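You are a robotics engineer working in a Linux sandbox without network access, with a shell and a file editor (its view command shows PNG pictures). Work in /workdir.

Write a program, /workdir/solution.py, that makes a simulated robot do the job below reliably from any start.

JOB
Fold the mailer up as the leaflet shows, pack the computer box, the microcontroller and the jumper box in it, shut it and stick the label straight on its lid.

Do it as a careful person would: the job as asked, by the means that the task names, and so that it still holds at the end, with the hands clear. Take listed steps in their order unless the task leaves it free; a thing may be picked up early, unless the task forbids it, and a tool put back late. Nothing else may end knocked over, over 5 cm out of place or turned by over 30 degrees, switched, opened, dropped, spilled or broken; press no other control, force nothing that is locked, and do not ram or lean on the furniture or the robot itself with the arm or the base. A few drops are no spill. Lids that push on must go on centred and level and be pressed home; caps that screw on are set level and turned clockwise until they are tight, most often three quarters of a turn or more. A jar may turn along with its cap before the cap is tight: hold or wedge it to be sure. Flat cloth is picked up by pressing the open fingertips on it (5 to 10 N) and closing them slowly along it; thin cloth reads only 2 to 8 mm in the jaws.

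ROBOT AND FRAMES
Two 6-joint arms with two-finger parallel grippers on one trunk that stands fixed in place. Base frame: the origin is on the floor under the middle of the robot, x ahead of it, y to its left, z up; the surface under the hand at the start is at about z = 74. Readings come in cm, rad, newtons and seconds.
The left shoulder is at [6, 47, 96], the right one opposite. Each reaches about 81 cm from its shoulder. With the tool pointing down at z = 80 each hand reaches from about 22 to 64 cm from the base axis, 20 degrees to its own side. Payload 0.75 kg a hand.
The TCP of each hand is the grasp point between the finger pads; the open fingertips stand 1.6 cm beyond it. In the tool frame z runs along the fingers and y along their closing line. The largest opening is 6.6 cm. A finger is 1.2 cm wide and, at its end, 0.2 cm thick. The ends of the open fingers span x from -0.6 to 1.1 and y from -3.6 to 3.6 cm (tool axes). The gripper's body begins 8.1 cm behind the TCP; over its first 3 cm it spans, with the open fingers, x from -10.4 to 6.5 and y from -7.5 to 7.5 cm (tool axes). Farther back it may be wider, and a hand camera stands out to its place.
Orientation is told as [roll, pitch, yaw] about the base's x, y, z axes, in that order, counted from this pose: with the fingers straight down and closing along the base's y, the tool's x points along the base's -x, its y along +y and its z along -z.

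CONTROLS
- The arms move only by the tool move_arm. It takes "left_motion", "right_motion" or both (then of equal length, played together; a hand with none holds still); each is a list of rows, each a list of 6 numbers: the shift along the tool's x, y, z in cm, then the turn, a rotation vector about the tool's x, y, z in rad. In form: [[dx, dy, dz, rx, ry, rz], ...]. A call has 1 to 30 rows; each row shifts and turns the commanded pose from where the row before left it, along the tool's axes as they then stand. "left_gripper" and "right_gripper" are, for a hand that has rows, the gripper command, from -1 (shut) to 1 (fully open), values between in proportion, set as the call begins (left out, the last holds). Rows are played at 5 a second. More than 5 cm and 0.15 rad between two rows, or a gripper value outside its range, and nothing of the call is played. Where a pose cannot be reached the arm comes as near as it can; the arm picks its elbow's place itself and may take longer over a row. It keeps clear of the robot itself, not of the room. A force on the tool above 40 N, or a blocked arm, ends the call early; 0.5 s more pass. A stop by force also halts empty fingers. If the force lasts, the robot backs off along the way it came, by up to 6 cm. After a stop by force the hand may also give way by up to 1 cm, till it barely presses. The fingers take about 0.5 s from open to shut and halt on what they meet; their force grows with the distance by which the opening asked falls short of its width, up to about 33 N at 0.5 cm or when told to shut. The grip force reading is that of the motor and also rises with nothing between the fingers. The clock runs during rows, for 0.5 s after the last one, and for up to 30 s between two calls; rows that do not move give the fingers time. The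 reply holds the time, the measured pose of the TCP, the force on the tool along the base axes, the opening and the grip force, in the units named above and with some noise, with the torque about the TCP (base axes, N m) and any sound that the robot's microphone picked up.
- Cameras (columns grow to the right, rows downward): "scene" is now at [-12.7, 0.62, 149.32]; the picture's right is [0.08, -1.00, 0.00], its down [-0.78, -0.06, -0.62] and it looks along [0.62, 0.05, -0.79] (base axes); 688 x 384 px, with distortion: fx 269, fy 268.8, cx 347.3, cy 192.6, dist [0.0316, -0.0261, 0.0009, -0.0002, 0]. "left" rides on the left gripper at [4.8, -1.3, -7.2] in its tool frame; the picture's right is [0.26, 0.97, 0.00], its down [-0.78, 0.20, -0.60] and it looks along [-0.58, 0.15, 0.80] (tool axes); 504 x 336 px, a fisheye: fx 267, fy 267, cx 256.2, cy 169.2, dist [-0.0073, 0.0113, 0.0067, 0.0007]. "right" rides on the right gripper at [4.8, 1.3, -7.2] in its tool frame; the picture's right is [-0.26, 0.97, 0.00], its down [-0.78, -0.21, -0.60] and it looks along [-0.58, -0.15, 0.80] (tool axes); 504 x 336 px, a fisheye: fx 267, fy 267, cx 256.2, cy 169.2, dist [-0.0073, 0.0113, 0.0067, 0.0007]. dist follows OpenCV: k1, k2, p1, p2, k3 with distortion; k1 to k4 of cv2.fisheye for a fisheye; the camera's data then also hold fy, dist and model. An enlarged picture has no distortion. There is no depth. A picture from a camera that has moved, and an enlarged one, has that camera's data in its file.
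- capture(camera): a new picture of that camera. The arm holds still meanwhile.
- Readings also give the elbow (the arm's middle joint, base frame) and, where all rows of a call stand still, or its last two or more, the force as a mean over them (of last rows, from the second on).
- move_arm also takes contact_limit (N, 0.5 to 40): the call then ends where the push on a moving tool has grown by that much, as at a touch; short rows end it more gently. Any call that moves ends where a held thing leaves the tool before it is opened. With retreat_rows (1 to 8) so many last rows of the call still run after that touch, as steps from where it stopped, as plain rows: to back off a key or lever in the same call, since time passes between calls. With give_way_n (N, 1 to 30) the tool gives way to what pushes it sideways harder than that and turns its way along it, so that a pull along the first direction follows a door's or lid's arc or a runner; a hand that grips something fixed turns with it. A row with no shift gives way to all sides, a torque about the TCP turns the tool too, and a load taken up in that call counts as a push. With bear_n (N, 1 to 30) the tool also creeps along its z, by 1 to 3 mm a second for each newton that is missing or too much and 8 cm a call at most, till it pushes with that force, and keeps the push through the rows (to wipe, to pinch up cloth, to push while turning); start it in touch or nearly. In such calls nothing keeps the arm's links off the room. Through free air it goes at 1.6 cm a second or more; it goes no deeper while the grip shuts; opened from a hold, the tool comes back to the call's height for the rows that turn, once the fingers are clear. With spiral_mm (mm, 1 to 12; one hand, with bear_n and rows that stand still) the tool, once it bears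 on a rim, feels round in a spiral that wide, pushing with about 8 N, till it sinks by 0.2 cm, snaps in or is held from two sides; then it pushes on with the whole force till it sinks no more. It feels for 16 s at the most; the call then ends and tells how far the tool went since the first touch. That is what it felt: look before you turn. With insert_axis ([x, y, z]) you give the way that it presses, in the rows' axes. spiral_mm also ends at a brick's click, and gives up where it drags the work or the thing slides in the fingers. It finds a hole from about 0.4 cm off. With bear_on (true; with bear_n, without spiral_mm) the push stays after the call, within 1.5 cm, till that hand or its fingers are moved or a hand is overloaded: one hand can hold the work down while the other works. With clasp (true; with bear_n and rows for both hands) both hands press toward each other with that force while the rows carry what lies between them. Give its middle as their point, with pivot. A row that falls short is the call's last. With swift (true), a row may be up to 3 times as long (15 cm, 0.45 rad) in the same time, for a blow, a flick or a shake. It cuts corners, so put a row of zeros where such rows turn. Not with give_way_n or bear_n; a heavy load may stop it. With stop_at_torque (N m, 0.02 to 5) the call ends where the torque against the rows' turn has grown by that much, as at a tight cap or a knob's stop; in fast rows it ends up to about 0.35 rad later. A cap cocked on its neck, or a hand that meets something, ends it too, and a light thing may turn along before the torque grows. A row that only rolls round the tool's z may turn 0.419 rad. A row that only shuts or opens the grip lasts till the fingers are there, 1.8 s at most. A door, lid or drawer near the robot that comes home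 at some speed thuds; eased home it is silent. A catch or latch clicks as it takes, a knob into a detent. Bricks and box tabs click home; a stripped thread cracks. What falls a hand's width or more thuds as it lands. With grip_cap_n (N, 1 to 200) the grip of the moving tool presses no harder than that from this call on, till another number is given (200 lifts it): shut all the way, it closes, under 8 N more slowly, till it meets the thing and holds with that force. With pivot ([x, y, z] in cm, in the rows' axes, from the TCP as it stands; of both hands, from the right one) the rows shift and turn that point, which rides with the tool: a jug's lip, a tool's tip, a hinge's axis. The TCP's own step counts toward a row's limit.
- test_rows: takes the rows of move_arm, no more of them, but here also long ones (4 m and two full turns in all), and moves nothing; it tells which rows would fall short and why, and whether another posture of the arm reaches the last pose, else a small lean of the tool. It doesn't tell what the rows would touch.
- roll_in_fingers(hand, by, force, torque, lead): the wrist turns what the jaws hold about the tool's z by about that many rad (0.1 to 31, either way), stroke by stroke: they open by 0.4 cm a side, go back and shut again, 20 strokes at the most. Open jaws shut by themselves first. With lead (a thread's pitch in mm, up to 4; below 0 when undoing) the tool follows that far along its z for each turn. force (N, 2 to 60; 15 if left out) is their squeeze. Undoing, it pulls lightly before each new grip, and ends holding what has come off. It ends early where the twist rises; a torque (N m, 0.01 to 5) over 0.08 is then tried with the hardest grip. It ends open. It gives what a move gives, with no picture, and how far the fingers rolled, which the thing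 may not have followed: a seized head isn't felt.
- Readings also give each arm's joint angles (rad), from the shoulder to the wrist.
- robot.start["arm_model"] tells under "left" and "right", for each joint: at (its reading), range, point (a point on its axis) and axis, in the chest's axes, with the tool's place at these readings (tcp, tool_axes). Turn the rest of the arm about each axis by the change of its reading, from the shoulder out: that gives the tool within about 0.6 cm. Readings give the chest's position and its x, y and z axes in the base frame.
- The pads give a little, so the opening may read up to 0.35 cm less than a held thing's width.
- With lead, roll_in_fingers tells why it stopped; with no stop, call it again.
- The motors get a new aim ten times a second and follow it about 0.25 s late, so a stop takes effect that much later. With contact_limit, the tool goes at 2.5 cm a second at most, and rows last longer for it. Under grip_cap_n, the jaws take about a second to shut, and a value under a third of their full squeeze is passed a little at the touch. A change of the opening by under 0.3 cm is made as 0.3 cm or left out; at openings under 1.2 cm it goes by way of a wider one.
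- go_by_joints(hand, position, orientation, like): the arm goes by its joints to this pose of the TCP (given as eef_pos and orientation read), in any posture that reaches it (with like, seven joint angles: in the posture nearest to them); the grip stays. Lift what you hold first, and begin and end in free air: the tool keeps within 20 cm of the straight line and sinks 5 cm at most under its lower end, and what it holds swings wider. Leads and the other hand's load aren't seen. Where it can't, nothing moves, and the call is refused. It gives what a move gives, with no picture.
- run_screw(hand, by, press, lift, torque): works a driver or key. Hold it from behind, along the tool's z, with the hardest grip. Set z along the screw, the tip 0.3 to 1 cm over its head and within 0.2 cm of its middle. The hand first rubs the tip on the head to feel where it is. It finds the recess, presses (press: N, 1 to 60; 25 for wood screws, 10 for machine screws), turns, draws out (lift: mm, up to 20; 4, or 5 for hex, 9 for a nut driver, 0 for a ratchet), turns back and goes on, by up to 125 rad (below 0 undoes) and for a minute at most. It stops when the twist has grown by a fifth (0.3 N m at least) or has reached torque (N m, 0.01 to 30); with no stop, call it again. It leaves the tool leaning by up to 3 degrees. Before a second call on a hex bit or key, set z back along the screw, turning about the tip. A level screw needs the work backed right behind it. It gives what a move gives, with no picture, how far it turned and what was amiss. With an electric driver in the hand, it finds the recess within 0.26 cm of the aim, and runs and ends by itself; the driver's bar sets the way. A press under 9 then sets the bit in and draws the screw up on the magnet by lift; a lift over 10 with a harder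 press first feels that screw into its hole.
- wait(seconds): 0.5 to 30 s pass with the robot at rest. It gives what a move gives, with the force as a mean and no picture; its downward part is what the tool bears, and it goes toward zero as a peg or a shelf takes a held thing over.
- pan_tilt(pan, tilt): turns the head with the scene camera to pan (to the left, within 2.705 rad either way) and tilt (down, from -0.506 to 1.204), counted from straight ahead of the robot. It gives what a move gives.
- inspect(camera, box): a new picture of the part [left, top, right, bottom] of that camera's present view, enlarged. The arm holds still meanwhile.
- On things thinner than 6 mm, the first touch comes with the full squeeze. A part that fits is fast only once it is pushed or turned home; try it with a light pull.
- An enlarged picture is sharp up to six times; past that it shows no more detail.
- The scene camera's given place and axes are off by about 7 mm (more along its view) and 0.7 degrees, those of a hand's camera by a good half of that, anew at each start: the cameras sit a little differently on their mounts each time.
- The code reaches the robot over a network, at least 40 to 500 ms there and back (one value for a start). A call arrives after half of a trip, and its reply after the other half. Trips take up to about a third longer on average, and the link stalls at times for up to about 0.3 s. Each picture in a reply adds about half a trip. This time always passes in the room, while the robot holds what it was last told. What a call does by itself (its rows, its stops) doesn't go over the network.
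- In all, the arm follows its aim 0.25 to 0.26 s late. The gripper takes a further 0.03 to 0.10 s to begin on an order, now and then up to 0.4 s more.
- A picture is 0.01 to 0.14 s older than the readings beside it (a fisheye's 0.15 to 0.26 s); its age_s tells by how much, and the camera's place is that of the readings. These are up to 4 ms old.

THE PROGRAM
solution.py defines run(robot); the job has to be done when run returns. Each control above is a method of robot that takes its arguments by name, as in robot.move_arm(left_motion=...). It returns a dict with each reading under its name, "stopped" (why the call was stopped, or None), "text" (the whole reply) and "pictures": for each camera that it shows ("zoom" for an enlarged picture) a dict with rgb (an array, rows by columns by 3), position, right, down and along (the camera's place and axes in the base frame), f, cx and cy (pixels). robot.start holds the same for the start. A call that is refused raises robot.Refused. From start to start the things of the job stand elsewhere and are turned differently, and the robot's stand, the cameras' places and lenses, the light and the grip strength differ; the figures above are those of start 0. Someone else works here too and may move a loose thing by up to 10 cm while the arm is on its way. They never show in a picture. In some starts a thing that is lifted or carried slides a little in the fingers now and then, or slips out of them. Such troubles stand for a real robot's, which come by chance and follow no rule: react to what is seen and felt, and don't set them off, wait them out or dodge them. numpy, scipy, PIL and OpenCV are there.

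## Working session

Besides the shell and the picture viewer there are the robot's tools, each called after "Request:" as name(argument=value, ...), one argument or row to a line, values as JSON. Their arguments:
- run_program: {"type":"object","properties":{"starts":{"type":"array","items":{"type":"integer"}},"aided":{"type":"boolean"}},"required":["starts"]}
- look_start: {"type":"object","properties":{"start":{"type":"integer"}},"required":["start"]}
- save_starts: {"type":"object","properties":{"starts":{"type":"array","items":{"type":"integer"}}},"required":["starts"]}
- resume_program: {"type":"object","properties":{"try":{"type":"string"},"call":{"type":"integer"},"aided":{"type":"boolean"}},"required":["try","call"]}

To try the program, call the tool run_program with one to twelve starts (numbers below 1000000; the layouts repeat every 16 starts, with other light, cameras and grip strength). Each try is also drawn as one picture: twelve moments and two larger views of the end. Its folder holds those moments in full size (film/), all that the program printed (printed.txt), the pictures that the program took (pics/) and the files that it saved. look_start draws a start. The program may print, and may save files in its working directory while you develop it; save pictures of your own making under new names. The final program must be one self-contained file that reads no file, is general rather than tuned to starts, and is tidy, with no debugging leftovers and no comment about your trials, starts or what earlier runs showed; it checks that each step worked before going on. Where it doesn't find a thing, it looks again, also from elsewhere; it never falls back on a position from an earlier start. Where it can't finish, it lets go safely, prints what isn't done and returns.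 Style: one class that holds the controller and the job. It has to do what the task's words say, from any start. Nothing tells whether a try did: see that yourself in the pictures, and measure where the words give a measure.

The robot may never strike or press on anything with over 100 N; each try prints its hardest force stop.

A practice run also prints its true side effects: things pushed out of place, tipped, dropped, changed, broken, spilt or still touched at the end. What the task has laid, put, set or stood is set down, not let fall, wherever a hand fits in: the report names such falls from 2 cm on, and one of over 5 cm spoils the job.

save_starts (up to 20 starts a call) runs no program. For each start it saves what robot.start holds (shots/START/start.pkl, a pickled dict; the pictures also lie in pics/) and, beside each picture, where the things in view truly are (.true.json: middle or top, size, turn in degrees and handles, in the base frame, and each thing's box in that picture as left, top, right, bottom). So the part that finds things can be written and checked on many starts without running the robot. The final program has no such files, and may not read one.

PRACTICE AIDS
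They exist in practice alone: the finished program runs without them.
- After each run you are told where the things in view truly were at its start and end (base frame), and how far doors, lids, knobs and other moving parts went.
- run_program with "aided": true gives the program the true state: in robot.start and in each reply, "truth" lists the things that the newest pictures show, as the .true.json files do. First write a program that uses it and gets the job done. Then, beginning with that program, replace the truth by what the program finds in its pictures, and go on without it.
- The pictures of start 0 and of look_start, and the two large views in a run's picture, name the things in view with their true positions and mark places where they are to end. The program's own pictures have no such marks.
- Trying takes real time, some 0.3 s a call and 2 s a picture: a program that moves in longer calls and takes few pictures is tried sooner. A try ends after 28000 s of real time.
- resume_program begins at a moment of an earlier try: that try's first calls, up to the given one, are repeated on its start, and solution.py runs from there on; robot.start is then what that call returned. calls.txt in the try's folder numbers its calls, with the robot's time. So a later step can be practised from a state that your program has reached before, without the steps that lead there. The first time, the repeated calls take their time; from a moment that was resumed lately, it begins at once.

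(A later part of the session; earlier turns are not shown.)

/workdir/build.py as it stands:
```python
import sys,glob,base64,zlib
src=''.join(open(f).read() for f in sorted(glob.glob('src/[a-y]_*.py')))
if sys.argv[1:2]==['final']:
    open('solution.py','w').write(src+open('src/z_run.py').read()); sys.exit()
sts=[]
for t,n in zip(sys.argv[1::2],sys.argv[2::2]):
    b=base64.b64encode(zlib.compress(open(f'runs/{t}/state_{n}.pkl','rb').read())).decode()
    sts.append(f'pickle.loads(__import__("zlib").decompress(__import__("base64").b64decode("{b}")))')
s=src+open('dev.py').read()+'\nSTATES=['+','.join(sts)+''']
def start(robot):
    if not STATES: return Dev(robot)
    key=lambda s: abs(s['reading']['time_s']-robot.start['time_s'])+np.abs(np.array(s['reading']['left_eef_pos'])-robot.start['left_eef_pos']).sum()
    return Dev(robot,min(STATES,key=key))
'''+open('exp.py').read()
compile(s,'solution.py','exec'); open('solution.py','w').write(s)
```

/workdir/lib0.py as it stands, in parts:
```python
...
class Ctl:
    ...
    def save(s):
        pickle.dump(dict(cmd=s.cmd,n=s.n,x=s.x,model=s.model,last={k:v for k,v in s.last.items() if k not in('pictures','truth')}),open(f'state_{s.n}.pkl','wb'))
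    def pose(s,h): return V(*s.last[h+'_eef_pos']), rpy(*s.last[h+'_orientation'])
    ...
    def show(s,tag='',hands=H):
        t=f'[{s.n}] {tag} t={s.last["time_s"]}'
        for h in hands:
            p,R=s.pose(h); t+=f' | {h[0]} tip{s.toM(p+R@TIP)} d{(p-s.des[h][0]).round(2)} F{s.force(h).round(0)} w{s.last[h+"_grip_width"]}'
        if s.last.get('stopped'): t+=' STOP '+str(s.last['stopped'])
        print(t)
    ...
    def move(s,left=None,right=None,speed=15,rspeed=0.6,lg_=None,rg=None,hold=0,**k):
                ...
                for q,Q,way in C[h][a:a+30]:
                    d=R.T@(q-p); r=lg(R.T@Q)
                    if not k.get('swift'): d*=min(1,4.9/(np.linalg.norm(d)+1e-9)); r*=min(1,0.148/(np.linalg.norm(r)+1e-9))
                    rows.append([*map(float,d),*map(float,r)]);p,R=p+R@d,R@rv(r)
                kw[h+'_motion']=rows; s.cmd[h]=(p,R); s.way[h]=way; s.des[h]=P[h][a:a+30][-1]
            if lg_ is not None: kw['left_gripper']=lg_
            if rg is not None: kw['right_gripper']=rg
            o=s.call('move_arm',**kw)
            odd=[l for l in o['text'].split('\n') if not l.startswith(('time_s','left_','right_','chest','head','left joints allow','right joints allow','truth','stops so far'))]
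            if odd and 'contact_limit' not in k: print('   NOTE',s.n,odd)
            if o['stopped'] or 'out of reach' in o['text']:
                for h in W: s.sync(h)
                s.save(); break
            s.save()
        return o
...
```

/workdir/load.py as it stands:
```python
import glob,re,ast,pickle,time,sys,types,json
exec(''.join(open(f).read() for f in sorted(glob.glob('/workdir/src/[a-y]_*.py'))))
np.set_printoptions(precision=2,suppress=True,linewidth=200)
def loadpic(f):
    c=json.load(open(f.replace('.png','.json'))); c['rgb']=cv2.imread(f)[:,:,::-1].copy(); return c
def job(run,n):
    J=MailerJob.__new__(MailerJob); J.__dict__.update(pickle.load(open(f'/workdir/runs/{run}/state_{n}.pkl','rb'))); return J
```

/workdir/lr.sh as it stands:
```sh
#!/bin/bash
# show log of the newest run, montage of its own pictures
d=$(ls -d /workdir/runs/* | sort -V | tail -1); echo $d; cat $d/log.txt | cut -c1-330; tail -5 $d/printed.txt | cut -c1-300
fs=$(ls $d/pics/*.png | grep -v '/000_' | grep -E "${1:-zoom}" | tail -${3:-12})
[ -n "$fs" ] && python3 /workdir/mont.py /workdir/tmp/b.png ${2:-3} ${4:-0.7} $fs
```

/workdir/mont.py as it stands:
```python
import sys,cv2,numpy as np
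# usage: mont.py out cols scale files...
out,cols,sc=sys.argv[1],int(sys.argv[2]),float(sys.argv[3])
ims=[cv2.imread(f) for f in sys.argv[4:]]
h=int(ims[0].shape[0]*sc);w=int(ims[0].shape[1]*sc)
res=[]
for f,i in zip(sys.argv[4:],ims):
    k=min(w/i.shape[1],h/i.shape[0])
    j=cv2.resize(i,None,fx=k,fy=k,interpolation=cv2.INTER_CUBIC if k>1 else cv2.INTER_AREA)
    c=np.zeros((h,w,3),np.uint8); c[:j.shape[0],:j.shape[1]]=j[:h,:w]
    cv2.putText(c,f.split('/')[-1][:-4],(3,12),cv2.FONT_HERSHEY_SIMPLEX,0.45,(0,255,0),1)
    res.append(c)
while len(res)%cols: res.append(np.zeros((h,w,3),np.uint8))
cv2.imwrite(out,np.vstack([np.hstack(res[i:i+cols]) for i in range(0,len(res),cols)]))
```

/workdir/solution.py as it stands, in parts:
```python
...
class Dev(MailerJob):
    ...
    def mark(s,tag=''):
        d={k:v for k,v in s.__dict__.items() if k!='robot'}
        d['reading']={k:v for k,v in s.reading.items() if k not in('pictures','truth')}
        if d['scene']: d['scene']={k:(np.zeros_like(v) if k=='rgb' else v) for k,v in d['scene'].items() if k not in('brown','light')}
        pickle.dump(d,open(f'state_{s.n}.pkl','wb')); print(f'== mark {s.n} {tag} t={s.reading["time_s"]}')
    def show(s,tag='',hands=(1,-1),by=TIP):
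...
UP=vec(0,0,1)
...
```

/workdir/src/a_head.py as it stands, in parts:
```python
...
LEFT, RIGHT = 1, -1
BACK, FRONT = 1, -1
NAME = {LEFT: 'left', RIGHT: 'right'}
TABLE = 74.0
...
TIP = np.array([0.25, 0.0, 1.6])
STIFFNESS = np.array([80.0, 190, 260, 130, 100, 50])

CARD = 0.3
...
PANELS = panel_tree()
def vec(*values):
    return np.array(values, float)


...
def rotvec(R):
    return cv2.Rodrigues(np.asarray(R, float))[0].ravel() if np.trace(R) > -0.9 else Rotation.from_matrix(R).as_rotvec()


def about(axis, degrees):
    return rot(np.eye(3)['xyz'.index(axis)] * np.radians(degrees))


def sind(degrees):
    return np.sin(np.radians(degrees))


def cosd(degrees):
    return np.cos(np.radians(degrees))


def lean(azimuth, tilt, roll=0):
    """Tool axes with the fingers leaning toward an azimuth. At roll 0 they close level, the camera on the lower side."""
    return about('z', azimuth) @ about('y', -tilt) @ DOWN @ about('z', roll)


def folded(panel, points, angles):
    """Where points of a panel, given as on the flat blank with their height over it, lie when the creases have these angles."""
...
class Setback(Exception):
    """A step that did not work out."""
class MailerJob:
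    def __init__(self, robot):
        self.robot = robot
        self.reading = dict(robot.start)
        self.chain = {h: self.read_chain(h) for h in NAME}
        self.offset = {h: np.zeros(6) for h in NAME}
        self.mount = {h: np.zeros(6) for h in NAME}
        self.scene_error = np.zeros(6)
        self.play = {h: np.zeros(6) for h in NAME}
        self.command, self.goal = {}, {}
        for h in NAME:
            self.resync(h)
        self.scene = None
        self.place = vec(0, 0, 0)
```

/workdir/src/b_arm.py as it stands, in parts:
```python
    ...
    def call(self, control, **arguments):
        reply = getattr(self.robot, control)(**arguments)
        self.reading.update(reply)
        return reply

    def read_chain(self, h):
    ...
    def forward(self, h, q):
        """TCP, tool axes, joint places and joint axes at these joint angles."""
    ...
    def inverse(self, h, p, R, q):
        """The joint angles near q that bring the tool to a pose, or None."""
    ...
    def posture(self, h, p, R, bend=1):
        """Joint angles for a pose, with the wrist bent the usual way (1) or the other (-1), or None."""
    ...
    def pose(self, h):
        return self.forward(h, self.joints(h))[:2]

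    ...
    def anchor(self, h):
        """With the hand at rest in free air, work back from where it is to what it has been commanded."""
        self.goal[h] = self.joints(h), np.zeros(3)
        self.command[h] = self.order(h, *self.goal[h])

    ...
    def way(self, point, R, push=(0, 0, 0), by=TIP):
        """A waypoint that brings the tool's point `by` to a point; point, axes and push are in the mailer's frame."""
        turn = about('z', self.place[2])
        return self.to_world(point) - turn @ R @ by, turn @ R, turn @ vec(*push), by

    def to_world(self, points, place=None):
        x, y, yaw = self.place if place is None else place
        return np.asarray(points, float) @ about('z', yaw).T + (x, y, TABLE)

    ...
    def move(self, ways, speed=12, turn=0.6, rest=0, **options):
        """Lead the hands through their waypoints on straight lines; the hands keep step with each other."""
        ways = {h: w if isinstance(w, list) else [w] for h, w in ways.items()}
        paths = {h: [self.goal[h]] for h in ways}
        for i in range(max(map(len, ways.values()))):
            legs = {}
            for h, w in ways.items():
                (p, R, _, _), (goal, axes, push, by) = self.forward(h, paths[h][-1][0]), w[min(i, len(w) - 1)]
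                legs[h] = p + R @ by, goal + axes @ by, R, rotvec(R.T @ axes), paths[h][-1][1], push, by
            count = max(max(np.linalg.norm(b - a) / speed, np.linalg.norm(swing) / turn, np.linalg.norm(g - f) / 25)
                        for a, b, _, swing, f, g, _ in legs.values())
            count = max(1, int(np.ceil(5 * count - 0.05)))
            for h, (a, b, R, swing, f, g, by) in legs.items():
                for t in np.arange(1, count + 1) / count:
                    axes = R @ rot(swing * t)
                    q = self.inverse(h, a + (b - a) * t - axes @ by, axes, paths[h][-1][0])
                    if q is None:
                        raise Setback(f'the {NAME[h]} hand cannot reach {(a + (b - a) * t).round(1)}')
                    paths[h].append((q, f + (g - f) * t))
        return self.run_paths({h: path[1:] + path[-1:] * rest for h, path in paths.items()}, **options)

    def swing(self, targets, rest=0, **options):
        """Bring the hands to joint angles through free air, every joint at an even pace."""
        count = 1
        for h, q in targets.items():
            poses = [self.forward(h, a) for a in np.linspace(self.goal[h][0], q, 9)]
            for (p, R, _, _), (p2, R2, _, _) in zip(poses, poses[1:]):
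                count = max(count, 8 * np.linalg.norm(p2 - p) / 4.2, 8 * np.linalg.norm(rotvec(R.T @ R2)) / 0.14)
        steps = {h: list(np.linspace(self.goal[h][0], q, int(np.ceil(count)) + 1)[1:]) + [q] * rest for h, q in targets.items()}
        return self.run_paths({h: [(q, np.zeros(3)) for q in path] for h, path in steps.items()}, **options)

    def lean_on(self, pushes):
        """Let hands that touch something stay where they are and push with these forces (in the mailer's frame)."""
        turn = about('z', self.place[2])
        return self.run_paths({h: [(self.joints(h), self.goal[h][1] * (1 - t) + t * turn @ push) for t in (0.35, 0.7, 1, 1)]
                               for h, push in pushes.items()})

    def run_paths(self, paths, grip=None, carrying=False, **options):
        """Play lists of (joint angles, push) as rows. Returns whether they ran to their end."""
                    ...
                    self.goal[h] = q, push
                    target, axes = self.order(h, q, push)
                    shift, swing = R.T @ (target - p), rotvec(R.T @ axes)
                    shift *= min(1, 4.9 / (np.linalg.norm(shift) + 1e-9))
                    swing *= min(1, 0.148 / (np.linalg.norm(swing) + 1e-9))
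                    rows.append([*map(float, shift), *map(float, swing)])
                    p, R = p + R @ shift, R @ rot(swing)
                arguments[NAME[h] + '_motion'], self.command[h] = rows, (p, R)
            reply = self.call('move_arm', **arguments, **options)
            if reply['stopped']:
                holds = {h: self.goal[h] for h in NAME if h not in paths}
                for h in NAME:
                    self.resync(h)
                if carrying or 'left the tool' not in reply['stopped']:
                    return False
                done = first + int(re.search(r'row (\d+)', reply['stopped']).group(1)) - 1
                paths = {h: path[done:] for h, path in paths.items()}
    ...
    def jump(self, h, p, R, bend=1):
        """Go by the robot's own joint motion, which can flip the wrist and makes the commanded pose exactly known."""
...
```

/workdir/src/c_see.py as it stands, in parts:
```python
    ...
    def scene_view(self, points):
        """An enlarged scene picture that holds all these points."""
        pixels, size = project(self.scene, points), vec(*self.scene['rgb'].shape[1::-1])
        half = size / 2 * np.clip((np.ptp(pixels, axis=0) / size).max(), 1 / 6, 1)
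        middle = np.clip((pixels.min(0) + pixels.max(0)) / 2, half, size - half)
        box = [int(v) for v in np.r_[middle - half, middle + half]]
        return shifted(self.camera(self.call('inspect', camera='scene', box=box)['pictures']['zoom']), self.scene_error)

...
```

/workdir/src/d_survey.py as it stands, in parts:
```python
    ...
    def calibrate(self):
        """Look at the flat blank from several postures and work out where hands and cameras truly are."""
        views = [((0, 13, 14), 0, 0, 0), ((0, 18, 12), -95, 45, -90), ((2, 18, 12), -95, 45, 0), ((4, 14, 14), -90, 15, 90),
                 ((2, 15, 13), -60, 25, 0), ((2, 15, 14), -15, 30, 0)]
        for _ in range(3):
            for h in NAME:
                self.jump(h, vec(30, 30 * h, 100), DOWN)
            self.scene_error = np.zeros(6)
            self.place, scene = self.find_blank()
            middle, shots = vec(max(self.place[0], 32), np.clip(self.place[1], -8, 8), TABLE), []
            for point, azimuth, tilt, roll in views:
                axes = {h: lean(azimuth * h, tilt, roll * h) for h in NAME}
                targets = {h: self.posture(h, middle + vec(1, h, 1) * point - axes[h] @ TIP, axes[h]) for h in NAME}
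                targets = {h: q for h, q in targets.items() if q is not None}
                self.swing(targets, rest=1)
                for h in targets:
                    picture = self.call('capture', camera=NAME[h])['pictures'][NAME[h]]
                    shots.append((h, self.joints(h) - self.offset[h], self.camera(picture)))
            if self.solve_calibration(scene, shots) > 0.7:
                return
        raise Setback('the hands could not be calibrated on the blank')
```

View /workdir/tmp/a.png

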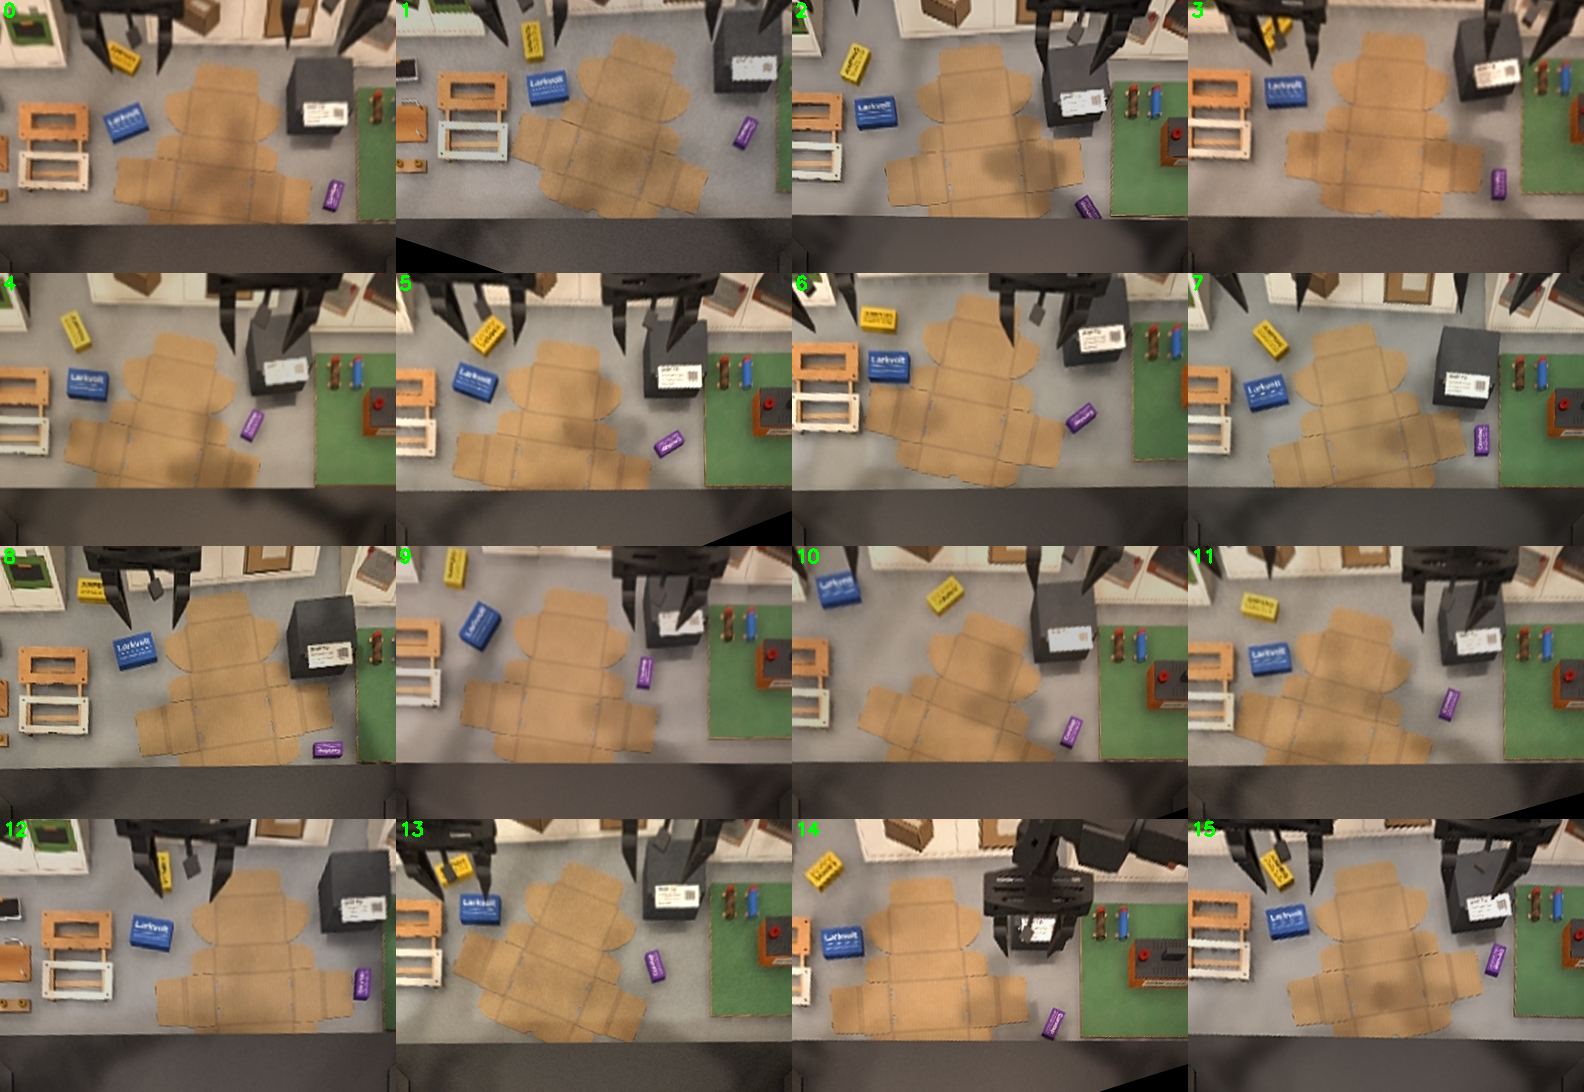

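```bash
cd /workdir && cp dev.py dev_old.py && python3 - <<'E'
import re
s=open('src/a_head.py').read()
s=s.replace("STIFFNESS = np.array([80.0, 190, 260, 130, 100, 50])\n","""UP = np.array([0.0, 0.0, 1.0])
STIFFNESS = np.array([80.0, 190, 260, 130, 100, 50])
HAND_PARTS = [((-3.2, -7.6, -10), (2, 7.6, -7.7)), ((2, -2.7, -9.6), (6.4, 2.7, -7.3)),
              ((-10.4, -2.6, -14), (-4, 2.6, -10)), ((-4, -2.6, -22), (2.5, 2.6, -10))]
DECK = (-50, -60, 77.2), (17.8, 60, 83.2)
SIZES = {'computer box': (8.8, 5.7, 1.7), 'jumper box': (7.6, 4.0, 1.6), 'microcontroller': (6.2, 3.0, 1.6),
         'feeder': (12.0, 11.8, 7.5), 'label': (8.8, 4.4, 0.0)}
ITEMS = ['computer box', 'jumper box', 'microcontroller']
""")
s=s.replace("""        self.scene = None
        self.place = vec(0, 0, 0)
""","""        self.scene = None
        self.place = vec(0, 0, 0)
        self.angles = {}
        self.things = {}
        self.clicks = 0
""")
s=s.replace("""        self.reading.update(reply)
""","""        self.reading.update(reply)
        self.clicks += sum(line.count('click') for line in reply['text'].splitlines() if line.startswith('heard'))
""")
open('src/a_head.py','w').write(s)
s=open('src/b_arm.py').read()
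s=s.replace("""        self.reading.update(reply)
""","""        self.reading.update(reply)
        self.clicks += sum(line.count('click') for line in reply.get('text', '').splitlines() if line.startswith('heard'))
""")
a=s.index("    def swing("); b=s.index("    def lean_on(")
s=s[:a]+'''    def swing(self, targets, rest=0, **options):
        """Bring the hands through lists of joint angles in free air, every joint at an even pace."""
        paths = {h: [self.goal[h][0]] for h in targets}
        for stage in zip(*targets.values()):
            count = 1
            for h, q in zip(targets, stage):
                poses = [self.forward(h, a) for a in np.linspace(paths[h][-1], q, 9)]
                for (p, R, _, _), (p2, R2, _, _) in zip(poses, poses[1:]):
                    count = max(count, 8 * np.linalg.norm(p2 - p) / 4.2, 8 * np.linalg.norm(rotvec(R.T @ R2)) / 0.14)
            for h, q in zip(targets, stage):
                paths[h] += list(np.linspace(paths[h][-1], q, int(np.ceil(count)) + 1)[1:])
        return self.run_paths({h: [(q, np.zeros(3)) for q in path[1:] + path[-1:] * rest] for h, path in paths.items()}, **options)

'''+s[b:]
open('src/b_arm.py','w').write(s)
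s=open('src/d_survey.py').read()
s=s.replace("targets = {h: q for h, q in targets.items() if q is not None}","targets = {h: [q] for h, q in targets.items() if q is not None}")
open('src/d_survey.py','w').write(s)
E
cat > src/bb_room.py <<'E'

    # ---- keeping clear ----

    @staticmethod
    def hand_points(width):
        """Points that fill the hand, in its own frame."""
        parts = [np.mgrid[tuple(slice(a, b, (int((b - a) / 2) + 2) * 1j) for a, b in zip(*part))].reshape(3, -1).T
                 for part in HAND_PARTS]
        for z in np.linspace(1.6, -7.7, 9):
            t = min(1, (1.6 - z) / 6.9)
            parts.append([(x, side * (width / 2 + y), z) for x in (-0.15 - 2.65 * t, 0.4, 0.9 + 1.9 * t)
                          for y in (0.45 * t, 0.25 + 2.75 * t) for side in (1, -1)])
        return np.concatenate(parts)

    def solids(self, h, mailer=True):
        """What a hand has to keep clear of, as blocks: their middles, axes and half sizes."""
        def block(low, high, origin=0, axes=np.eye(3)):
            return origin + axes @ np.add(low, high) / 2, axes, np.subtract(high, low) / 2

        blocks = [block(*DECK), block((19, -99, 60), (99, 99, TABLE)), block((62.5, -99, TABLE), (99, 99, TABLE + 3))]
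        for name, (x, y, z, yaw) in self.things.items():
            size = vec(*SIZES[name])
            blocks.append(block(size * [-0.5, -0.5, 0], size * [0.5, 0.5, 1], vec(x, y, z), about('z', yaw)))
        if mailer:
            for panel, (_, _, _, corners) in PANELS.items():
                origin, *units = self.to_world(folded(panel, np.r_[[[0, 0, 0]], np.eye(3)], self.angles))
                blocks.append(block((*np.min(corners, 0), 0), (*np.max(corners, 0), CARD), origin, (units - origin).T))
            p, R, places, _ = self.forward(-h, self.goal[-h][0])
            reach = self.width(-h) / 2
            fingers = [((-2.8, -reach - 3, -7.7), (2.8, reach + 3, -3)), ((-1.6, -reach - 1.6, -3), (1.6, reach + 1.6, 1.6))]
            blocks += [block(*part, p, R) for part in HAND_PARTS + fingers]
            blocks += [block([-3] * 3, [3] * 3, point) for point in np.linspace(places[2], places[4], 6)]
        return [np.array(column) for column in zip(*blocks)]

    def gaps(self, h, q, points, solids):
        """The distance of the hand and forearm from each block."""
        p, R, places, _ = self.forward(h, q)
        middles, axes, halves = solids
        world = np.r_[points @ R.T + p, np.linspace(places[2], places[4], 8)]
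        out = np.abs((world - middles[:, None]) @ axes) - halves[:, None]
        distance = np.linalg.norm(np.maximum(out, 0), axis=2) + np.minimum(out.max(2), 0)
        distance[:, -8:] -= 3.5
        return distance.min(1)

    def choose(self, h, options, width=0, margin=2.0, mailer=False):
        """Of several lists of waypoints, the index of the first that is in reach and clear, else of the clearest."""
        solids, points, scores = self.solids(h, mailer), self.hand_points(width), []
        points = points[points[:, 2] < -1.5] if mailer else points
        for ways in options:
            postures = [self.posture(h, p, R) for p, R, _, _ in ways]
            if any(q is None or abs(q[4]) < 0.15 for q in postures):
                scores.append(-np.inf)
                continue
            gaps = np.min([self.gaps(h, q, points, solids) for q in postures], axis=0)
            gaps[0] -= 0.7
            scores.append(min(np.delete(gaps, 1).min(), margin))
            if scores[-1] == margin:
                break
        if max(scores) == -np.inf:
            raise Setback(f'the {NAME[h]} hand cannot reach {options[0][0][0].round(1)}')
        return int(np.argmax(scores))

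    def route(self, h, target, points):
        """Joint angles to pass on a clear way to the target."""
        solids, start, bend = self.solids(h), self.goal[h][0], np.sign(target[4])
        needed = np.minimum(np.minimum(self.gaps(h, start, points, solids), self.gaps(h, target, points, solids)), 2.7) - 0.3

        def slack(a, b):
            count = 3 + int(np.abs(b - a).max() / 0.07)
            return min((self.gaps(h, q, points, solids) - needed).min() for q in np.linspace(a, b, count))

        def detours(q):
            p, R, _, _ = self.forward(h, q)
            shifts = [vec(0, 0, 6), -7 * R[:, 2], vec(0, 7 * h, 7), vec(0, 0, 13), vec(0, 13 * h, 5), vec(-3, 14 * h, 14)]
            found = [self.inverse(h, p + shift, R, q) for shift in shifts]
            return [(q, 9)] + [(a, slack(q, a)) for a in found if a is not None and np.sign(a[4]) == bend]

        best = slack(start, target), [target]
        if best[0] < 0:
            pairs = [(i + j, a, b, min(s, t)) for i, (a, s) in enumerate(detours(start)) for j, (b, t) in enumerate(detours(target))]
            for _, a, b, ends in sorted(pairs, key=lambda pair: pair[0])[1:]:
                if ends > best[0] and best[0] < 0:
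                    stops = [q for q in (a, b) if q is not start and q is not target]
                    best = max(best, (min(ends, slack(a, b)), stops + [target]), key=lambda found: found[0])
        return best[1]

    def travel(self, h, way, grip=None, bend=1, load=None):
        """Take a hand through free air to a waypoint, round whatever stands between."""
        target = self.posture(h, *way[:2], bend)
        if target is None:
            raise Setback(f'the {NAME[h]} hand cannot reach {way[0].round(1)}')
        if np.sign(self.goal[h][0][4]) != bend:
            self.flip_wrist(h, bend)
        points = self.hand_points(max(self.width(h), grip or 0))
        if load is not None:
            points = np.r_[points, load]
        if not self.swing({h: self.route(h, target, points)}, rest=1, grip=None if grip is None else {h: grip},
                          carrying=load is not None) and load is None:
            self.jump(h, self.pose(h)[0] + 3 * UP, self.pose(h)[1], bend)
            self.swing({h: self.route(h, target, points)}, rest=1)
        (p, R), (p2, R2, _, _) = self.pose(h), self.forward(h, target)
        miss = np.linalg.norm(p - p2) + 5 * np.linalg.norm(rotvec(R.T @ R2))
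        if miss > 3 and load is None:
            raise Setback(f'the {NAME[h]} hand did not get to {way[0].round(1)}')
        if miss > 0.45:
            self.anchor(h)
            self.swing({h: [target]}, rest=1)

    def flip_wrist(self, h, bend):
        """Change the way the wrist is bent, high up beside the mailer."""
        usual, other = self.way((6, 19 * h, 15), lean(-90 * h, 8, -90 * h)), self.way((9, 19 * h, 15), lean(-75 * h, 42, -90 * h))
        self.travel(h, usual if bend < 0 else other, bend=-bend)
        self.jump(h, *(other if bend < 0 else usual)[:2], bend)

    def park(self, h):
        """Take a hand out of the scene camera's view of the mailer."""
        self.travel(h, (vec(32, self.place[1] / 2 + 29 * h, TABLE + 19), lean(-90 * h, 10, -90 * h)))

    def pin(self, h, options, width=0, force=15, height=CARD):
        """Hold the mailer down with the fingertips; options are pairs of a point and tool axes."""
        index = self.choose(h, [[self.way((*point, height + up), R) for up in (0, 5)] for point, R in options], width)
        point, R = options[index]
        low = height + 0.5 * np.hypot(R[0, 2], R[1, 2])
        for _ in range(3):
            self.travel(h, self.way((*point, height + 3.5), R), width)
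            free = self.force(h)[2]
            self.move({h: self.way((*point, low + 1), R)})
            self.move({h: self.way((*point, low), R, -4 * UP)}, speed=4, rest=1)
            self.lean_on({h: -force * UP})
            if not self.reading['stopped'] and self.force(h)[2] - free > force / 2:
                return
            low = self.tip(h)[2] - (0 if self.reading['stopped'] else 0.4)
            self.unpin(h)
        raise Setback('the mailer could not be held down')

    def unpin(self, h, *shifts):
        """Take the weight off, lift the hand and go on by these shifts in the mailer's frame."""
        self.lean_on({h: 0 * UP})
        tip, R = self.tip(h), about('z', -self.place[2]) @ self.pose(h)[1]
        self.move({h: [self.way(tip + shift, R) for shift in shifts or [3.5 * UP]]}, speed=15)
E
cat > src/f_fold.py <<'E'

    # ---- folding ----

    def prise(self, h, x, edge, length, top, steps):
        """Lift a flat flap by the friction of one fingertip against its cut edge. Returns the table's height as felt."""
        out, by, R = vec(0, h, 0), vec(0.35, 3.45 * h, 1.5), lean(-90 * h, 8, -90 * h)
        rim = vec(x, edge * h, 0)
        self.travel(h, self.way(rim + 1.2 * out + 3 * UP, R, by=by), 6.6)
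        self.move({h: [self.way(rim + 0.8 * out + 0.5 * UP, R, by=by), self.way(rim + 0.8 * out, R, -3 * UP, by)]}, speed=5, rest=1)
        table = float(np.clip(self.tip(h, by)[2], -0.4, 0.5))

        def at(angle, squeeze=0, down=0, gap=0):
            spoke = cosd(angle) * out + sind(angle) * UP
            return self.way(rim - length * out + (length + gap) * spoke + table * UP, R, -squeeze * spoke - down * UP, by)

        self.move({h: [at(0, *forces) for forces in ((4, 3), (6, 2.5), (8, 2), (10, 2), (10, 2), (10, 2))]}, speed=4)
        self.move({h: [at(a, np.interp(a, [30, top], [10, 6])) for a in np.linspace(0, top, steps)]}, speed=5)
        self.move({h: [at(top), at(top, gap=2)]}, speed=10)
        return table

    def lift_ear(self, end):
        """Bend a left ear up a little, so that a finger gets under it."""
        self.pin(RIGHT, [((8 if end == BACK else -6, -3), lean(90, tilt, 90)) for tilt in (25, 35, 45)], 0.5, 17)
        self.lean_on({RIGHT: vec(0, 3, -17)})
        table = self.prise(LEFT, 8.3 if end == BACK else -7.6, 13.65, 5.15, 55, 17)
        self.angles['ear', end, LEFT] = 25
        self.unpin(RIGHT)
        return table

    def raise_wall(self, end, table):
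        """Take an end wall by its left ear and bend it so far over that it springs back to upright.

        Returns False, with nothing bent, if the fingers miss the ear."""
        if end == BACK:
            self.pin(RIGHT, [((-2.5, -5), lean(77, 41, 180))], 4.5, 16)
            keys = [(0, 48, 0), (30, 42, 10), (55, 30, 20), (75, 10, 28), (88, -8, 30), (112, -25, 30), (150, -30, 30)]
        else:
            self.pin(RIGHT, [((2.6, y), lean(0, 14, 180)) for y in (-4.5, -7, -9.5, -12)], 5, 16)
            keys = [(0, 48, -15), (30, 48, 5), (55, 34, 28), (75, 14, 42), (88, -4, 45), (100, -8, 45), (124, -24, 42), (150, -32, 40)]
        keys = np.array(keys, float).T

        def at(wall, along=0, inward=0):
            ear, slant = np.interp(wall, keys[0], keys[1]), np.interp(wall, keys[0], keys[2])
            R = about('y', -end * wall) @ about('x', ear) @ about('z', -end * slant) @ lean(-90, 90, -90)
            point = folded(('ear', end, LEFT), (10.3 * end, 9.9, CARD / 2), {('wall', end): wall, ('ear', end, LEFT): ear})
            push = along * vec(-end * sind(wall), 0, cosd(wall)) - inward * vec(end * cosd(wall), 0, sind(wall))
            return self.way(point + table * UP, R, push, vec(0.35, 0, 1.5))

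        def under(y, z, width=4.4):
            R = about('x', keys[1, 0]) @ about('z', -end * keys[2, 0]) @ lean(-90, 90, -90)
            return self.way((10.1 * end, y, table + z), R, by=vec(0.35, width / 2, 1.5))

        self.travel(LEFT, under(15.2, 3.5), 4.4, bend=-end)
        self.move({LEFT: [under(14.6, 0.75), under(12, 0.75), under(9.9, 0.8)]}, speed=5)
        self.move({LEFT: under(9.7, 1.0, 2.2)}, speed=4, grip={LEFT: 2.2})
        self.move({LEFT: at(0)}, speed=2, rest=2, grip={LEFT: 0}, grip_cap_n=25)
        if self.width(LEFT) < 0.08:
            self.move({LEFT: [under(11, 1.5), under(15.2, 3.5)]}, grip={LEFT: 4.4}, grip_cap_n=200)
            self.unpin(RIGHT)
            return False
        self.move({LEFT: [at(*step) for step in ((10, 1), (20, 2), (30, 2.3), (42, 2.6), (55, 3), (65, 3.3, 1), (75, 3.6, 2),
                                                 (82, 3.9, 3), (88, 4.1, 4), (100, 4.7, 7), (110, 5.3, 10))]}, speed=4, rest=1)
        self.unpin(RIGHT, vec(0, 0, 1.5), vec(0, -13, 5))
        self.move({LEFT: [at(124, 6.5, 8.5), at(135, 8.5, 8), at(148, 11, 7)]}, speed=4, rest=1)
        self.call('wait', seconds=15)
        self.move({LEFT: [at(*step) for step in ((135, 4.5, 6), (124, 3, 6), (112, 2.2, 6), (100, 1.2, 5), (88, 0.3, 2), (86,))]}, speed=8)
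        self.move({LEFT: at(86)}, grip={LEFT: 3}, rest=1, grip_cap_n=200)
        self.back_off(LEFT, 7)
        self.angles.update({('wall', end): 86, ('ear', end, LEFT): 0})
        return True

    def back_off(self, h, distance):
        p, R, _, _ = self.forward(h, self.goal[h][0])
        self.move({h: (p - distance * R[:, 2], R, np.zeros(3), TIP)}, speed=12)

    def hold_floor(self, h):
        self.pin(h, [((-2, 4.4 * h), lean(-90 * h, tilt, 180)) for tilt in (0, 10, 18)], 0, 14)

    def fold_ear(self, h, end):
        """Push an ear in, so far that it springs back to square."""
        panel, by = ('ear', end, h), vec(-0.15 if end == BACK else 0.9, 0, 1.6)
        first = self.angles.get(panel, 0)

        def at(angle, swing, force=1, reach=3.7, gap=0.2):
            early = np.interp(angle, [0, 80], [1, 0])
            steep = early if end == FRONT else 0

            def point(gap, angle):
                return folded(panel, (end * (7.57 + 2 * steep), (8.5 + reach) * h, -gap), {**self.angles, panel: angle})

            lead = angle + np.interp(angle, [90, 140], [0, 25])
            push = force * np.interp(angle, [0, 60, 125, 146], [0, 1.2, 2, 4.5]) * (point(0, lead) - point(1, lead))
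            return self.way(point(gap + 0.8 * steep, angle), lean((swing * early - 90) * h, 50 - 42 * steep, -90 * h), push, by)

        def ways(swing):
            entry = at(first, swing, 0, 3.7, 1.8 + swing / 25)
            away = 4 * UP if end == FRONT else -4.5 * entry[1][:, 2] * [1, 1, 0]
            return [(entry[0] + away, *entry[1:]), entry] + [at(a, swing) for a in np.linspace(first, 146, 11)]

        options = [ways(swing) for swing in ((0, 12, 24, 36) if end == BACK else (0,))]
        best = options[self.choose(h, [option[:6] for option in options])]
        self.travel(h, best[0], 0)
        self.move({h: best[1]})
        self.move({h: best[2:]}, speed=6, rest=1)
        self.call('wait', seconds=10)
        self.move({h: [at(a, 0, 0) for a in (120, 95, 80)] + [at(80, 0, 0, 4.5, 3)]}, speed=10)
        self.angles[panel] = 90

    def raise_side(self, h):
        """Get a finger under a side panel and stand its outer wall up."""
        table = self.prise(h, 0, 21.95, 6.5, 80, 22)
        self.angles.update({('top', h): 5, ('inner', h): 30})
        by, R = vec(0.35, 3.4 * h, 1.5), lean(-90 * h, 50, -90 * h)

        def at(outer, tilt, force=2.2, gap=0.1, along=1.4):
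            angles = {('outer', h): outer, ('top', h): 7, ('inner', h): 30}
            return self.way(folded(('inner', h), (0, (15.83 + along) * h, -gap), angles), lean(-90 * h, tilt, -90 * h),
                            force * vec(0, -h * sind(outer + 15), cosd(outer + 15)), by)

        self.travel(h, self.way((0, 24 * h, 4), R, by=by), 6.6)
        self.move({h: [self.way((0, y * h, table + z), R, by=by) for y, z in ((22.8, 0.9), (17.4, 0.65))]}, speed=6)
        self.move({h: [at(*step) for step in ((5, 50), (15, 48), (30, 42), (45, 34), (60, 26), (75, 18), (88, 12))]}, speed=5, rest=1)
        self.move({h: [at(70, 18, 0), at(50, 22, 0, 0.3), at(35, 22, 0, 0.6), at(35, 22, 0, 1.5, 8)]}, speed=9)
        self.angles['outer', h] = 40

    def wall_point(self, end, angle, height, y, gap):
        return folded(('wall', end), (end * (5.67 + height), y, CARD / 2 - gap), {('wall', end): angle})

    def right_walls(self, h):
        """Push both end walls upright again, which the ears have levered outward."""
        def front(angle, height=5.0, force=0):
            return self.way(self.wall_point(FRONT, angle, height, 5 * h, 0.9), lean(-90 * h, 10, -90 * h), (force, 0, 0))

        def back(angle, y=10.5, gap=0.75):
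            return self.way(self.wall_point(BACK, angle, 11.3, y * h, gap), lean(-90 * h, 55, -90 * h))

        self.travel(h, front(50, 9.5), 0)
        self.move({h: front(50, 6)})
        self.move({h: [front(70), front(94, force=2)]}, speed=5, rest=2)
        self.move({h: [front(60, 6), front(60, 10)]})
        self.travel(h, back(62, 16, 1.5))
        self.move({h: back(62, 10.5, 1.5)})
        self.move({h: [back(75), back(88), back(99)]}, speed=6, rest=2)
        self.move({h: [back(85), back(72), back(72, 17)]})

    def roll_side(self, h):
        """Roll a raised side over the ears, pinch it flat and press its tabs into the slots. Returns whether both clicked."""
        x, clicks = -1, self.clicks

        def at(outer, top, inner, along=1.2, force=0, tilt=55, twist=0, width=5.4, gap=0.1, inward=0):
            angles = {('outer', h): outer, ('top', h): top, ('inner', h): inner}
            point, deeper = (folded(('inner', h), (x, (15.83 + along) * h, z), angles) for z in (-gap, 1 - gap))
            normal = (deeper - point) * [1, (deeper - point)[1] * h < 0, 1]
            return self.way(point, lean(-90 * h, tilt, -90 * h) @ about('y', twist), force * normal - vec(0, h * inward, 0),
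                            vec(0.35, -h * width / 2, 1.5))

        def astride(z, force=0):
            return self.way((x, 8.5 * h, z), lean(-90 * h, 0, -90 * h) @ about('y', -25), -force * UP, vec(0.35, 0, 1.5))

        self.travel(h, at(40, 4, 30, 8, tilt=40, gap=4), 5.4)
        self.move({h: at(40, 4, 28, gap=1.5)})
        self.move({h: [at(48, 4, 30, force=1), at(62, 5, 32, force=1.5), at(76, 6, 33, force=2), at(90, 8, 35, force=3)]}, speed=5, rest=1)
        self.move({h: [at(90, 15, 42, force=7), at(90, 28, 48, force=11), at(90, 45, 52, force=13, inward=1),
                       at(90, 62, 54, force=13, tilt=45, inward=1)]}, speed=1.5, rest=2)
        self.move({h: [at(90, 55, 45, tilt=45, gap=0.4, inward=1.5), at(90, 55, 48, 3, 0, 35, -12, 4.4, 0.3, 2)]}, speed=4, grip={h: 4.4})
        for top, inner, along, tilt, twist, width in ((62, 55, 3, 29, -15, 4.2), (72, 60, 3.6, 21, -21, 3.9),
                                                      (82, 68, 4.3, 13, -25, 3.4), (88, 76, 4.7, 5, -25, 2.5)):
            self.move({h: at(90, top, inner, along, 3, tilt, twist, width, 0, 2)}, speed=4, grip={h: width})
        self.move({h: astride(1.8)}, rest=4, grip={h: 0})
        for z, force in ((1.6, 21), (1.4, 25)):
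            if self.clicks - clicks < 2 and not self.reading['stopped']:
                self.move({h: [astride(1.7, 12), astride(z, force)]}, speed=1, rest=3)
        self.move({h: astride(1.8)})
        self.move({h: astride(1.8)}, grip={h: 2.5}, rest=2)
        self.move({h: astride(8.5)})
        locked = self.clicks - clicks >= 2
        self.angles.update({('outer', h): 90, ('top', h): 90, ('inner', h): 90} if locked else
                           {('outer', h): 52, ('top', h): 50, ('inner', h): 58})
        return locked

    def seat_side(self, h):
        """Press the top of a locked side wall level."""
        def at(z, force=0):
            return self.way((-1, 8.1 * h, z), lean(-90 * h, 0, -90 * h) @ about('y', -25), -force * UP, vec(0.35, 0, 1.6))

        self.move({h: at(8.5)}, grip={h: 0}, rest=2)
        self.move({h: [at(7.3), at(6.9, 3), at(6.8, 14)]}, speed=3, rest=2)
        self.move({h: [at(6.9), at(9)]})
E
cat > dev.py <<'E'

import pickle, json, builtins, sys, traceback, time
np.set_printoptions(precision=2, suppress=True, linewidth=200)
_LOG=open('log.txt','a')
def print(*a):
    _LOG.write(' '.join(str(x) for x in a)+'\n'); _LOG.flush()
class Dev(MailerJob):
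    watch=()
    def __init__(s,robot,state=None):
        s.n=0; s.T={}; s.x={}
        if state is None: super().__init__(robot)
        else:
            s.angles={}; s.things={}; s.clicks=0
            s.__dict__.update(state); s.robot=robot; s.reading={**state['reading'],**robot.start}
        s.take(s.reading)
    def take(s,o):
        t=o.get('truth')
        if t:
            for a in (t['things'] if isinstance(t,dict) else t): s.T[a['name']]=dict(a,n=s.n)
    def call(s,control,**k):
        o=super().call(control,**k); s.n+=1; s.take(o)
        if control in('move_arm','wait'):
            odd=[l for l in o['text'].split('\n') if not l.startswith(('time_s','left_','right_','chest','head','left joints allow','right joints allow','truth','stops so far'))]
            if odd and control=='move_arm': print('   NOTE',s.n,s.where(),[l[:170] for l in odd])
        return o
    def where(s):
        f=sys._getframe(); out=[]
        while f:
            if f.f_code.co_name not in('where','call','move','run_paths','swing','run','<module>','lean_on') and f.f_locals.get('self') is s: out.append(f'{f.f_code.co_name}:{f.f_lineno}')
            f=f.f_back
        return '<'.join(out[:2])
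    def move(s,ways,*a,**k):
        r=super().move(ways,*a,**k); w=s.where()
        if w.split(':')[0] in s.watch:
            for h,x in ways.items(): s.show(w.split('<')[0],(h,),(x[-1] if isinstance(x,list) else x)[3])
            s.look((3,0,7),20)
        return r
    def mark(s,tag=''):
        d={k:v for k,v in s.__dict__.items() if k not in('robot','watch')}
        d['reading']={k:v for k,v in s.reading.items() if k not in('pictures','truth')}
        if d['scene']: d['scene']={k:(np.zeros_like(v) if k=='rgb' else v) for k,v in d['scene'].items() if k not in('brown','light')}
        pickle.dump(d,open(f'state_{s.n}.pkl','wb')); print(f'== mark {s.n} {tag} t={s.reading["time_s"]}')
    def show(s,tag='',hands=(1,-1),by=TIP):
        t=f'[{s.n}] {tag}'
        for h in hands:
            p,R=s.pose(h); t+=f' | {NAME[h][0]} tip{s.tip(h,by).round(1)} d{(p-s.forward(h,s.goal[h][0])[0]).round(1)} F{s.force(h).round(0)} w{s.width(h)}'
        print(t)
    def tell(s,tag=''):
        m=s.T.get('mailer')
        if m: print(f'      {tag} M',m['centre'][:2],(m['yaw']+270)%360-180,m.get('tilt') or '',{k[7:].replace('left ','L').replace('right ','R').replace(' wall',''):round(v['now']) for k,v in s.T.items() if 'now' in v and v['n']>=s.n and abs(v['now']-s.x.get(k,0))>1.4})
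        s.x.update({k:v['now'] for k,v in s.T.items() if 'now' in v and abs(v['now']-s.x.get(k,0))>1.4})
    def look(s,p=(3,0,3),r=20,tag=''):
        v=s.scene_view(s.to_world(np.array(p)+np.array([(r,r,0),(-r,-r,0),(r,-r,0),(-r,r,0)])*[0.55,1,1])); s.tell(tag); return v
    def true_place(s,tag=''):
        s.look((3,0,3),22,tag); m=s.T['mailer']; s.place=vec(*m['centre'][:2],(m['yaw']+270)%360-180)
    def true_things(s):
        for k in ITEMS+['label']:
            a=s.T[k]; s.things[k]=vec(*a['centre'][:2],a['foot_top_z'][0],a['yaw'])
        x,y,z,yaw=s.things['label']; yaw=yaw%180-90; s.things['feeder']=vec(x+6*cosd(yaw),y+6*sind(yaw),TABLE,yaw)
def guarded(f):
    def run(robot):
        try: f(start(robot))
        except Exception: print(traceback.format_exc()[-900:])
    return run
E
cat > exp.py <<'E'
@guarded
def run(c):
    c.true_things()
    c.angles={('wall',1):88,('wall',-1):88,('ear',1,1):90,('ear',-1,1):90,('outer',1):90,('top',1):90,('inner',1):90,('ear',1,-1):-10,('ear',-1,-1):-10}
    R=lean(-90,0,-90)@about('y',-25); W=lambda y,z: c.way((-1,y,z),R,by=vec(0.35,0,1.5))
    c.move({1:[W(8.5,1.7)]},grip={1:2.5},rest=3); c.move({1:[W(8.5,8.5)]}); c.travel(1,W(8.5,9))
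    c.watch=('seat_side',); c.seat_side(1)
    c.unpin(-1); c.park(-1); c.true_place()
    c.hold_floor(1); c.show('pinned'); c.mark('pinned'); h=-1
    c.fold_ear(h,FRONT); c.look(); c.fold_ear(h,BACK); c.look(); c.mark('ears')
    c.raise_side(h); c.look(); c.mark('raised')
    c.watch=('roll_side',); print(c.roll_side(h)); c.mark('done')
E
python3 build.py 057_start3 211; python3 - <<'E'
import sys; sys.path.insert(0,'/workdir')
from load import *
J=job('057_start3',211); J.angles={('wall',1):88,('wall',-1):88}; J.things={'feeder':vec(53,-23,74,0)}
t=time.time(); q=J.posture(-1,vec(32,-29,93),lean(90,10,90)); r=J.route(-1,q,J.hand_points(0)); print(len(r),time.time()-t,len(J.hand_points(0)))
E
```

```text
Traceback (most recent call last):
  File "<stdin>", line 4, in <module>
AttributeError: 'MailerJob' object has no attribute 'route'
```

Request:
resume_program(
  try="057_start3",
  call=211,
  aided=true,
)

```text
start 3: the program ran to its end; ended at 346 s after 2 calls; force stops 0; side effects: parcel is still touched; picture: runs/059_start3/film.png
truly, at the start (base frame, cm): mailer middle [34.5, -0.3, 74.1], turned -94.0 degrees; computer box middle [49.2, 21.6, 74.8], turned -86.0 degrees; mailer inside top [34.9, -0.3, 74.3], turned -94.0 degrees; microcontroller middle [29.3, -25.9, 74.8], turned 1.0 degrees; jumper box middle [62.8, 24.2, 74.8], turned -38.0 degrees; label middle [47.9, -23.3, 81.6], turned -80.0 degrees; mailer left wall top middle [35.7, 15.2, 74.1], turned to 0.0 degrees (shut 90.0, open 0.0); mailer left outer wall middle [35.4, 11.7, 74.1], turned to -0.0 degrees (shut 90.0, open 0.0); mailer left inner wall middle [35.9, 18.6, 74.1], turned to 0.0 degrees (shut 90.0, open 0.0); mailer left back ear middle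 [44.0, 10.0, 74.1], turned to 0.0 degrees (shut 90.0, open 0.0); mailer left front ear middle [26.7, 11.4, 74.1], turned to -0.0 degrees (shut 90.0, open 0.0); mailer right inner wall middle [33.1, -19.1, 74.1], turned to 0.0 degrees (shut 90.0, open 0.0); mailer right wall top middle [33.4, -15.7, 74.1], turned to 0.0 degrees (shut 90.0, open 0.0); mailer right outer wall middle [33.6, -12.2, 74.1], turned to -0.0 degrees (shut 90.0, open 0.0); mailer left lid wing middle [52.7, 8.4, 74.1], turned to 0.0 degrees (shut 90.0, open 0.0); mailer back wall middle [43.3, -0.9, 74.1], turned to -0.0 degrees (shut 90.0, open 0.0)
truly, at the end (base frame, cm): mailer middle [33.1, 1.0, 74.1], turned -94.0 degrees; computer box middle [49.2, 21.6, 74.8], turned -86.0 degrees; mailer inside top [33.5, 0.9, 74.3], turned -94.0 degrees; microcontroller middle [29.3, -25.9, 74.8], turned 1.0 degrees; jumper box middle [62.8, 24.2, 74.8], turned -38.0 degrees; label middle [47.9, -23.3, 81.6], turned -80.0 degrees; mailer left wall top middle [33.8, 9.5, 80.5], turned to 80.8 degrees (shut 90.0, open 0.0); mailer front wall middle [27.4, 1.4, 77.3], turned to 87.7 degrees (shut 90.0, open 0.0); mailer right front ear middle [26.1, -9.5, 77.1], turned to -10.5 degrees (shut 90.0, open 0.0); mailer left lid wing middle [39.4, 10.5, 86.0], turned to 12.0 degrees (shut 90.0, open 0.0); mailer left inner wall middle [33.7, 9.1, 77.5], turned to 98.4 degrees (shut 90.0, open 0.0); mailer right outer wall middle [32.3, -11.0, 74.2], turned to 0.5 degrees (shut 90.0, open 0.0); mailer left outer wall middle [33.8, 9.8, 77.3], turned to 89.6 degrees (shut 90.0, open 0.0); mailer left front ear middle [30.5, 9.7, 77.3], turned to 89.5 degrees (shut 90.0, open 0.0); mailer back wall middle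 [38.9, 0.5, 77.3], turned to 87.7 degrees (shut 90.0, open 0.0); mailer right back ear middle [38.5, -10.4, 77.1], turned to -9.7 degrees (shut 90.0, open 0.0)
truly, parts that move: mailer left wall top turns from 90 (shut) to 0 (open) degrees: 0 at the start, 0 to 81.3 on the way, 80.8 at the end; mailer left outer wall turns from 90 (shut) to 0 (open) degrees: -0 at the start, -0 to 89.9 on the way, 89.6 at the end; mailer left inner wall turns from 90 (shut) to 0 (open) degrees: 0 at the start, 0 to 99.1 on the way, 98.4 at the end; mailer left back ear turns from 90 (shut) to 0 (open) degrees: 0 at the start, 0 to 0 on the way, 0 at the end; mailer left front ear turns from 90 (shut) to 0 (open) degrees: -0 at the start, -0 to 89.5 on the way, 89.5 at the end; mailer right inner wall turns from 90 (shut) to 0 (open) degrees: 0 at the start, 0 to 0 on the way, 0 at the end; mailer right wall top turns from 90 (shut) to 0 (open) degrees: 0 at the start, 0 to 0.2 on the way, 0.2 at the end; mailer right outer wall turns from 90 (shut) to 0 (open) degrees: -0 at the start, -0 to 0.6 on the way, 0.5 at the end
```

```bash
cd /workdir && ./lr.sh zoom 4 20 0.5
```

```text
/workdir/runs/059_start3
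Traceback (most recent call last):
  File "solution.py", line 788, in run
    try: f(start(robot))
         ~^^^^^^^^^^^^^^
  File "solution.py", line 802, in run
    c.move({1:[W(8.5,1.7)]},grip={1:2.5},rest=3); c.move({1:[W(8.5,8.5)]}); c.travel(1,W(8.5,9))
                                                                            ^^^^^^^^
AttributeError: 'Dev' object has no attribute 'travel'
```

```bash
cd /workdir && mv src/bb_room.py src/b_room.py && python3 build.py 057_start3 211; python3 - <<'E'
import sys; sys.path.insert(0,'/workdir')
from load import *
J=job('057_start3',211); J.angles={('wall',1):88,('wall',-1):88}; J.things={'feeder':vec(53,-23,74,0)}
t=time.time(); q=J.posture(-1,vec(32,-29,93),lean(90,10,90)); r=J.route(-1,q,J.hand_points(0)); print(len(r),time.time()-t,len(J.hand_points(0)))
E
python3 -m pyflakes solution.py 2>&1 | head
```

```text
2 1.0326745510101318 504
python3.13: No module named pyflakes
```

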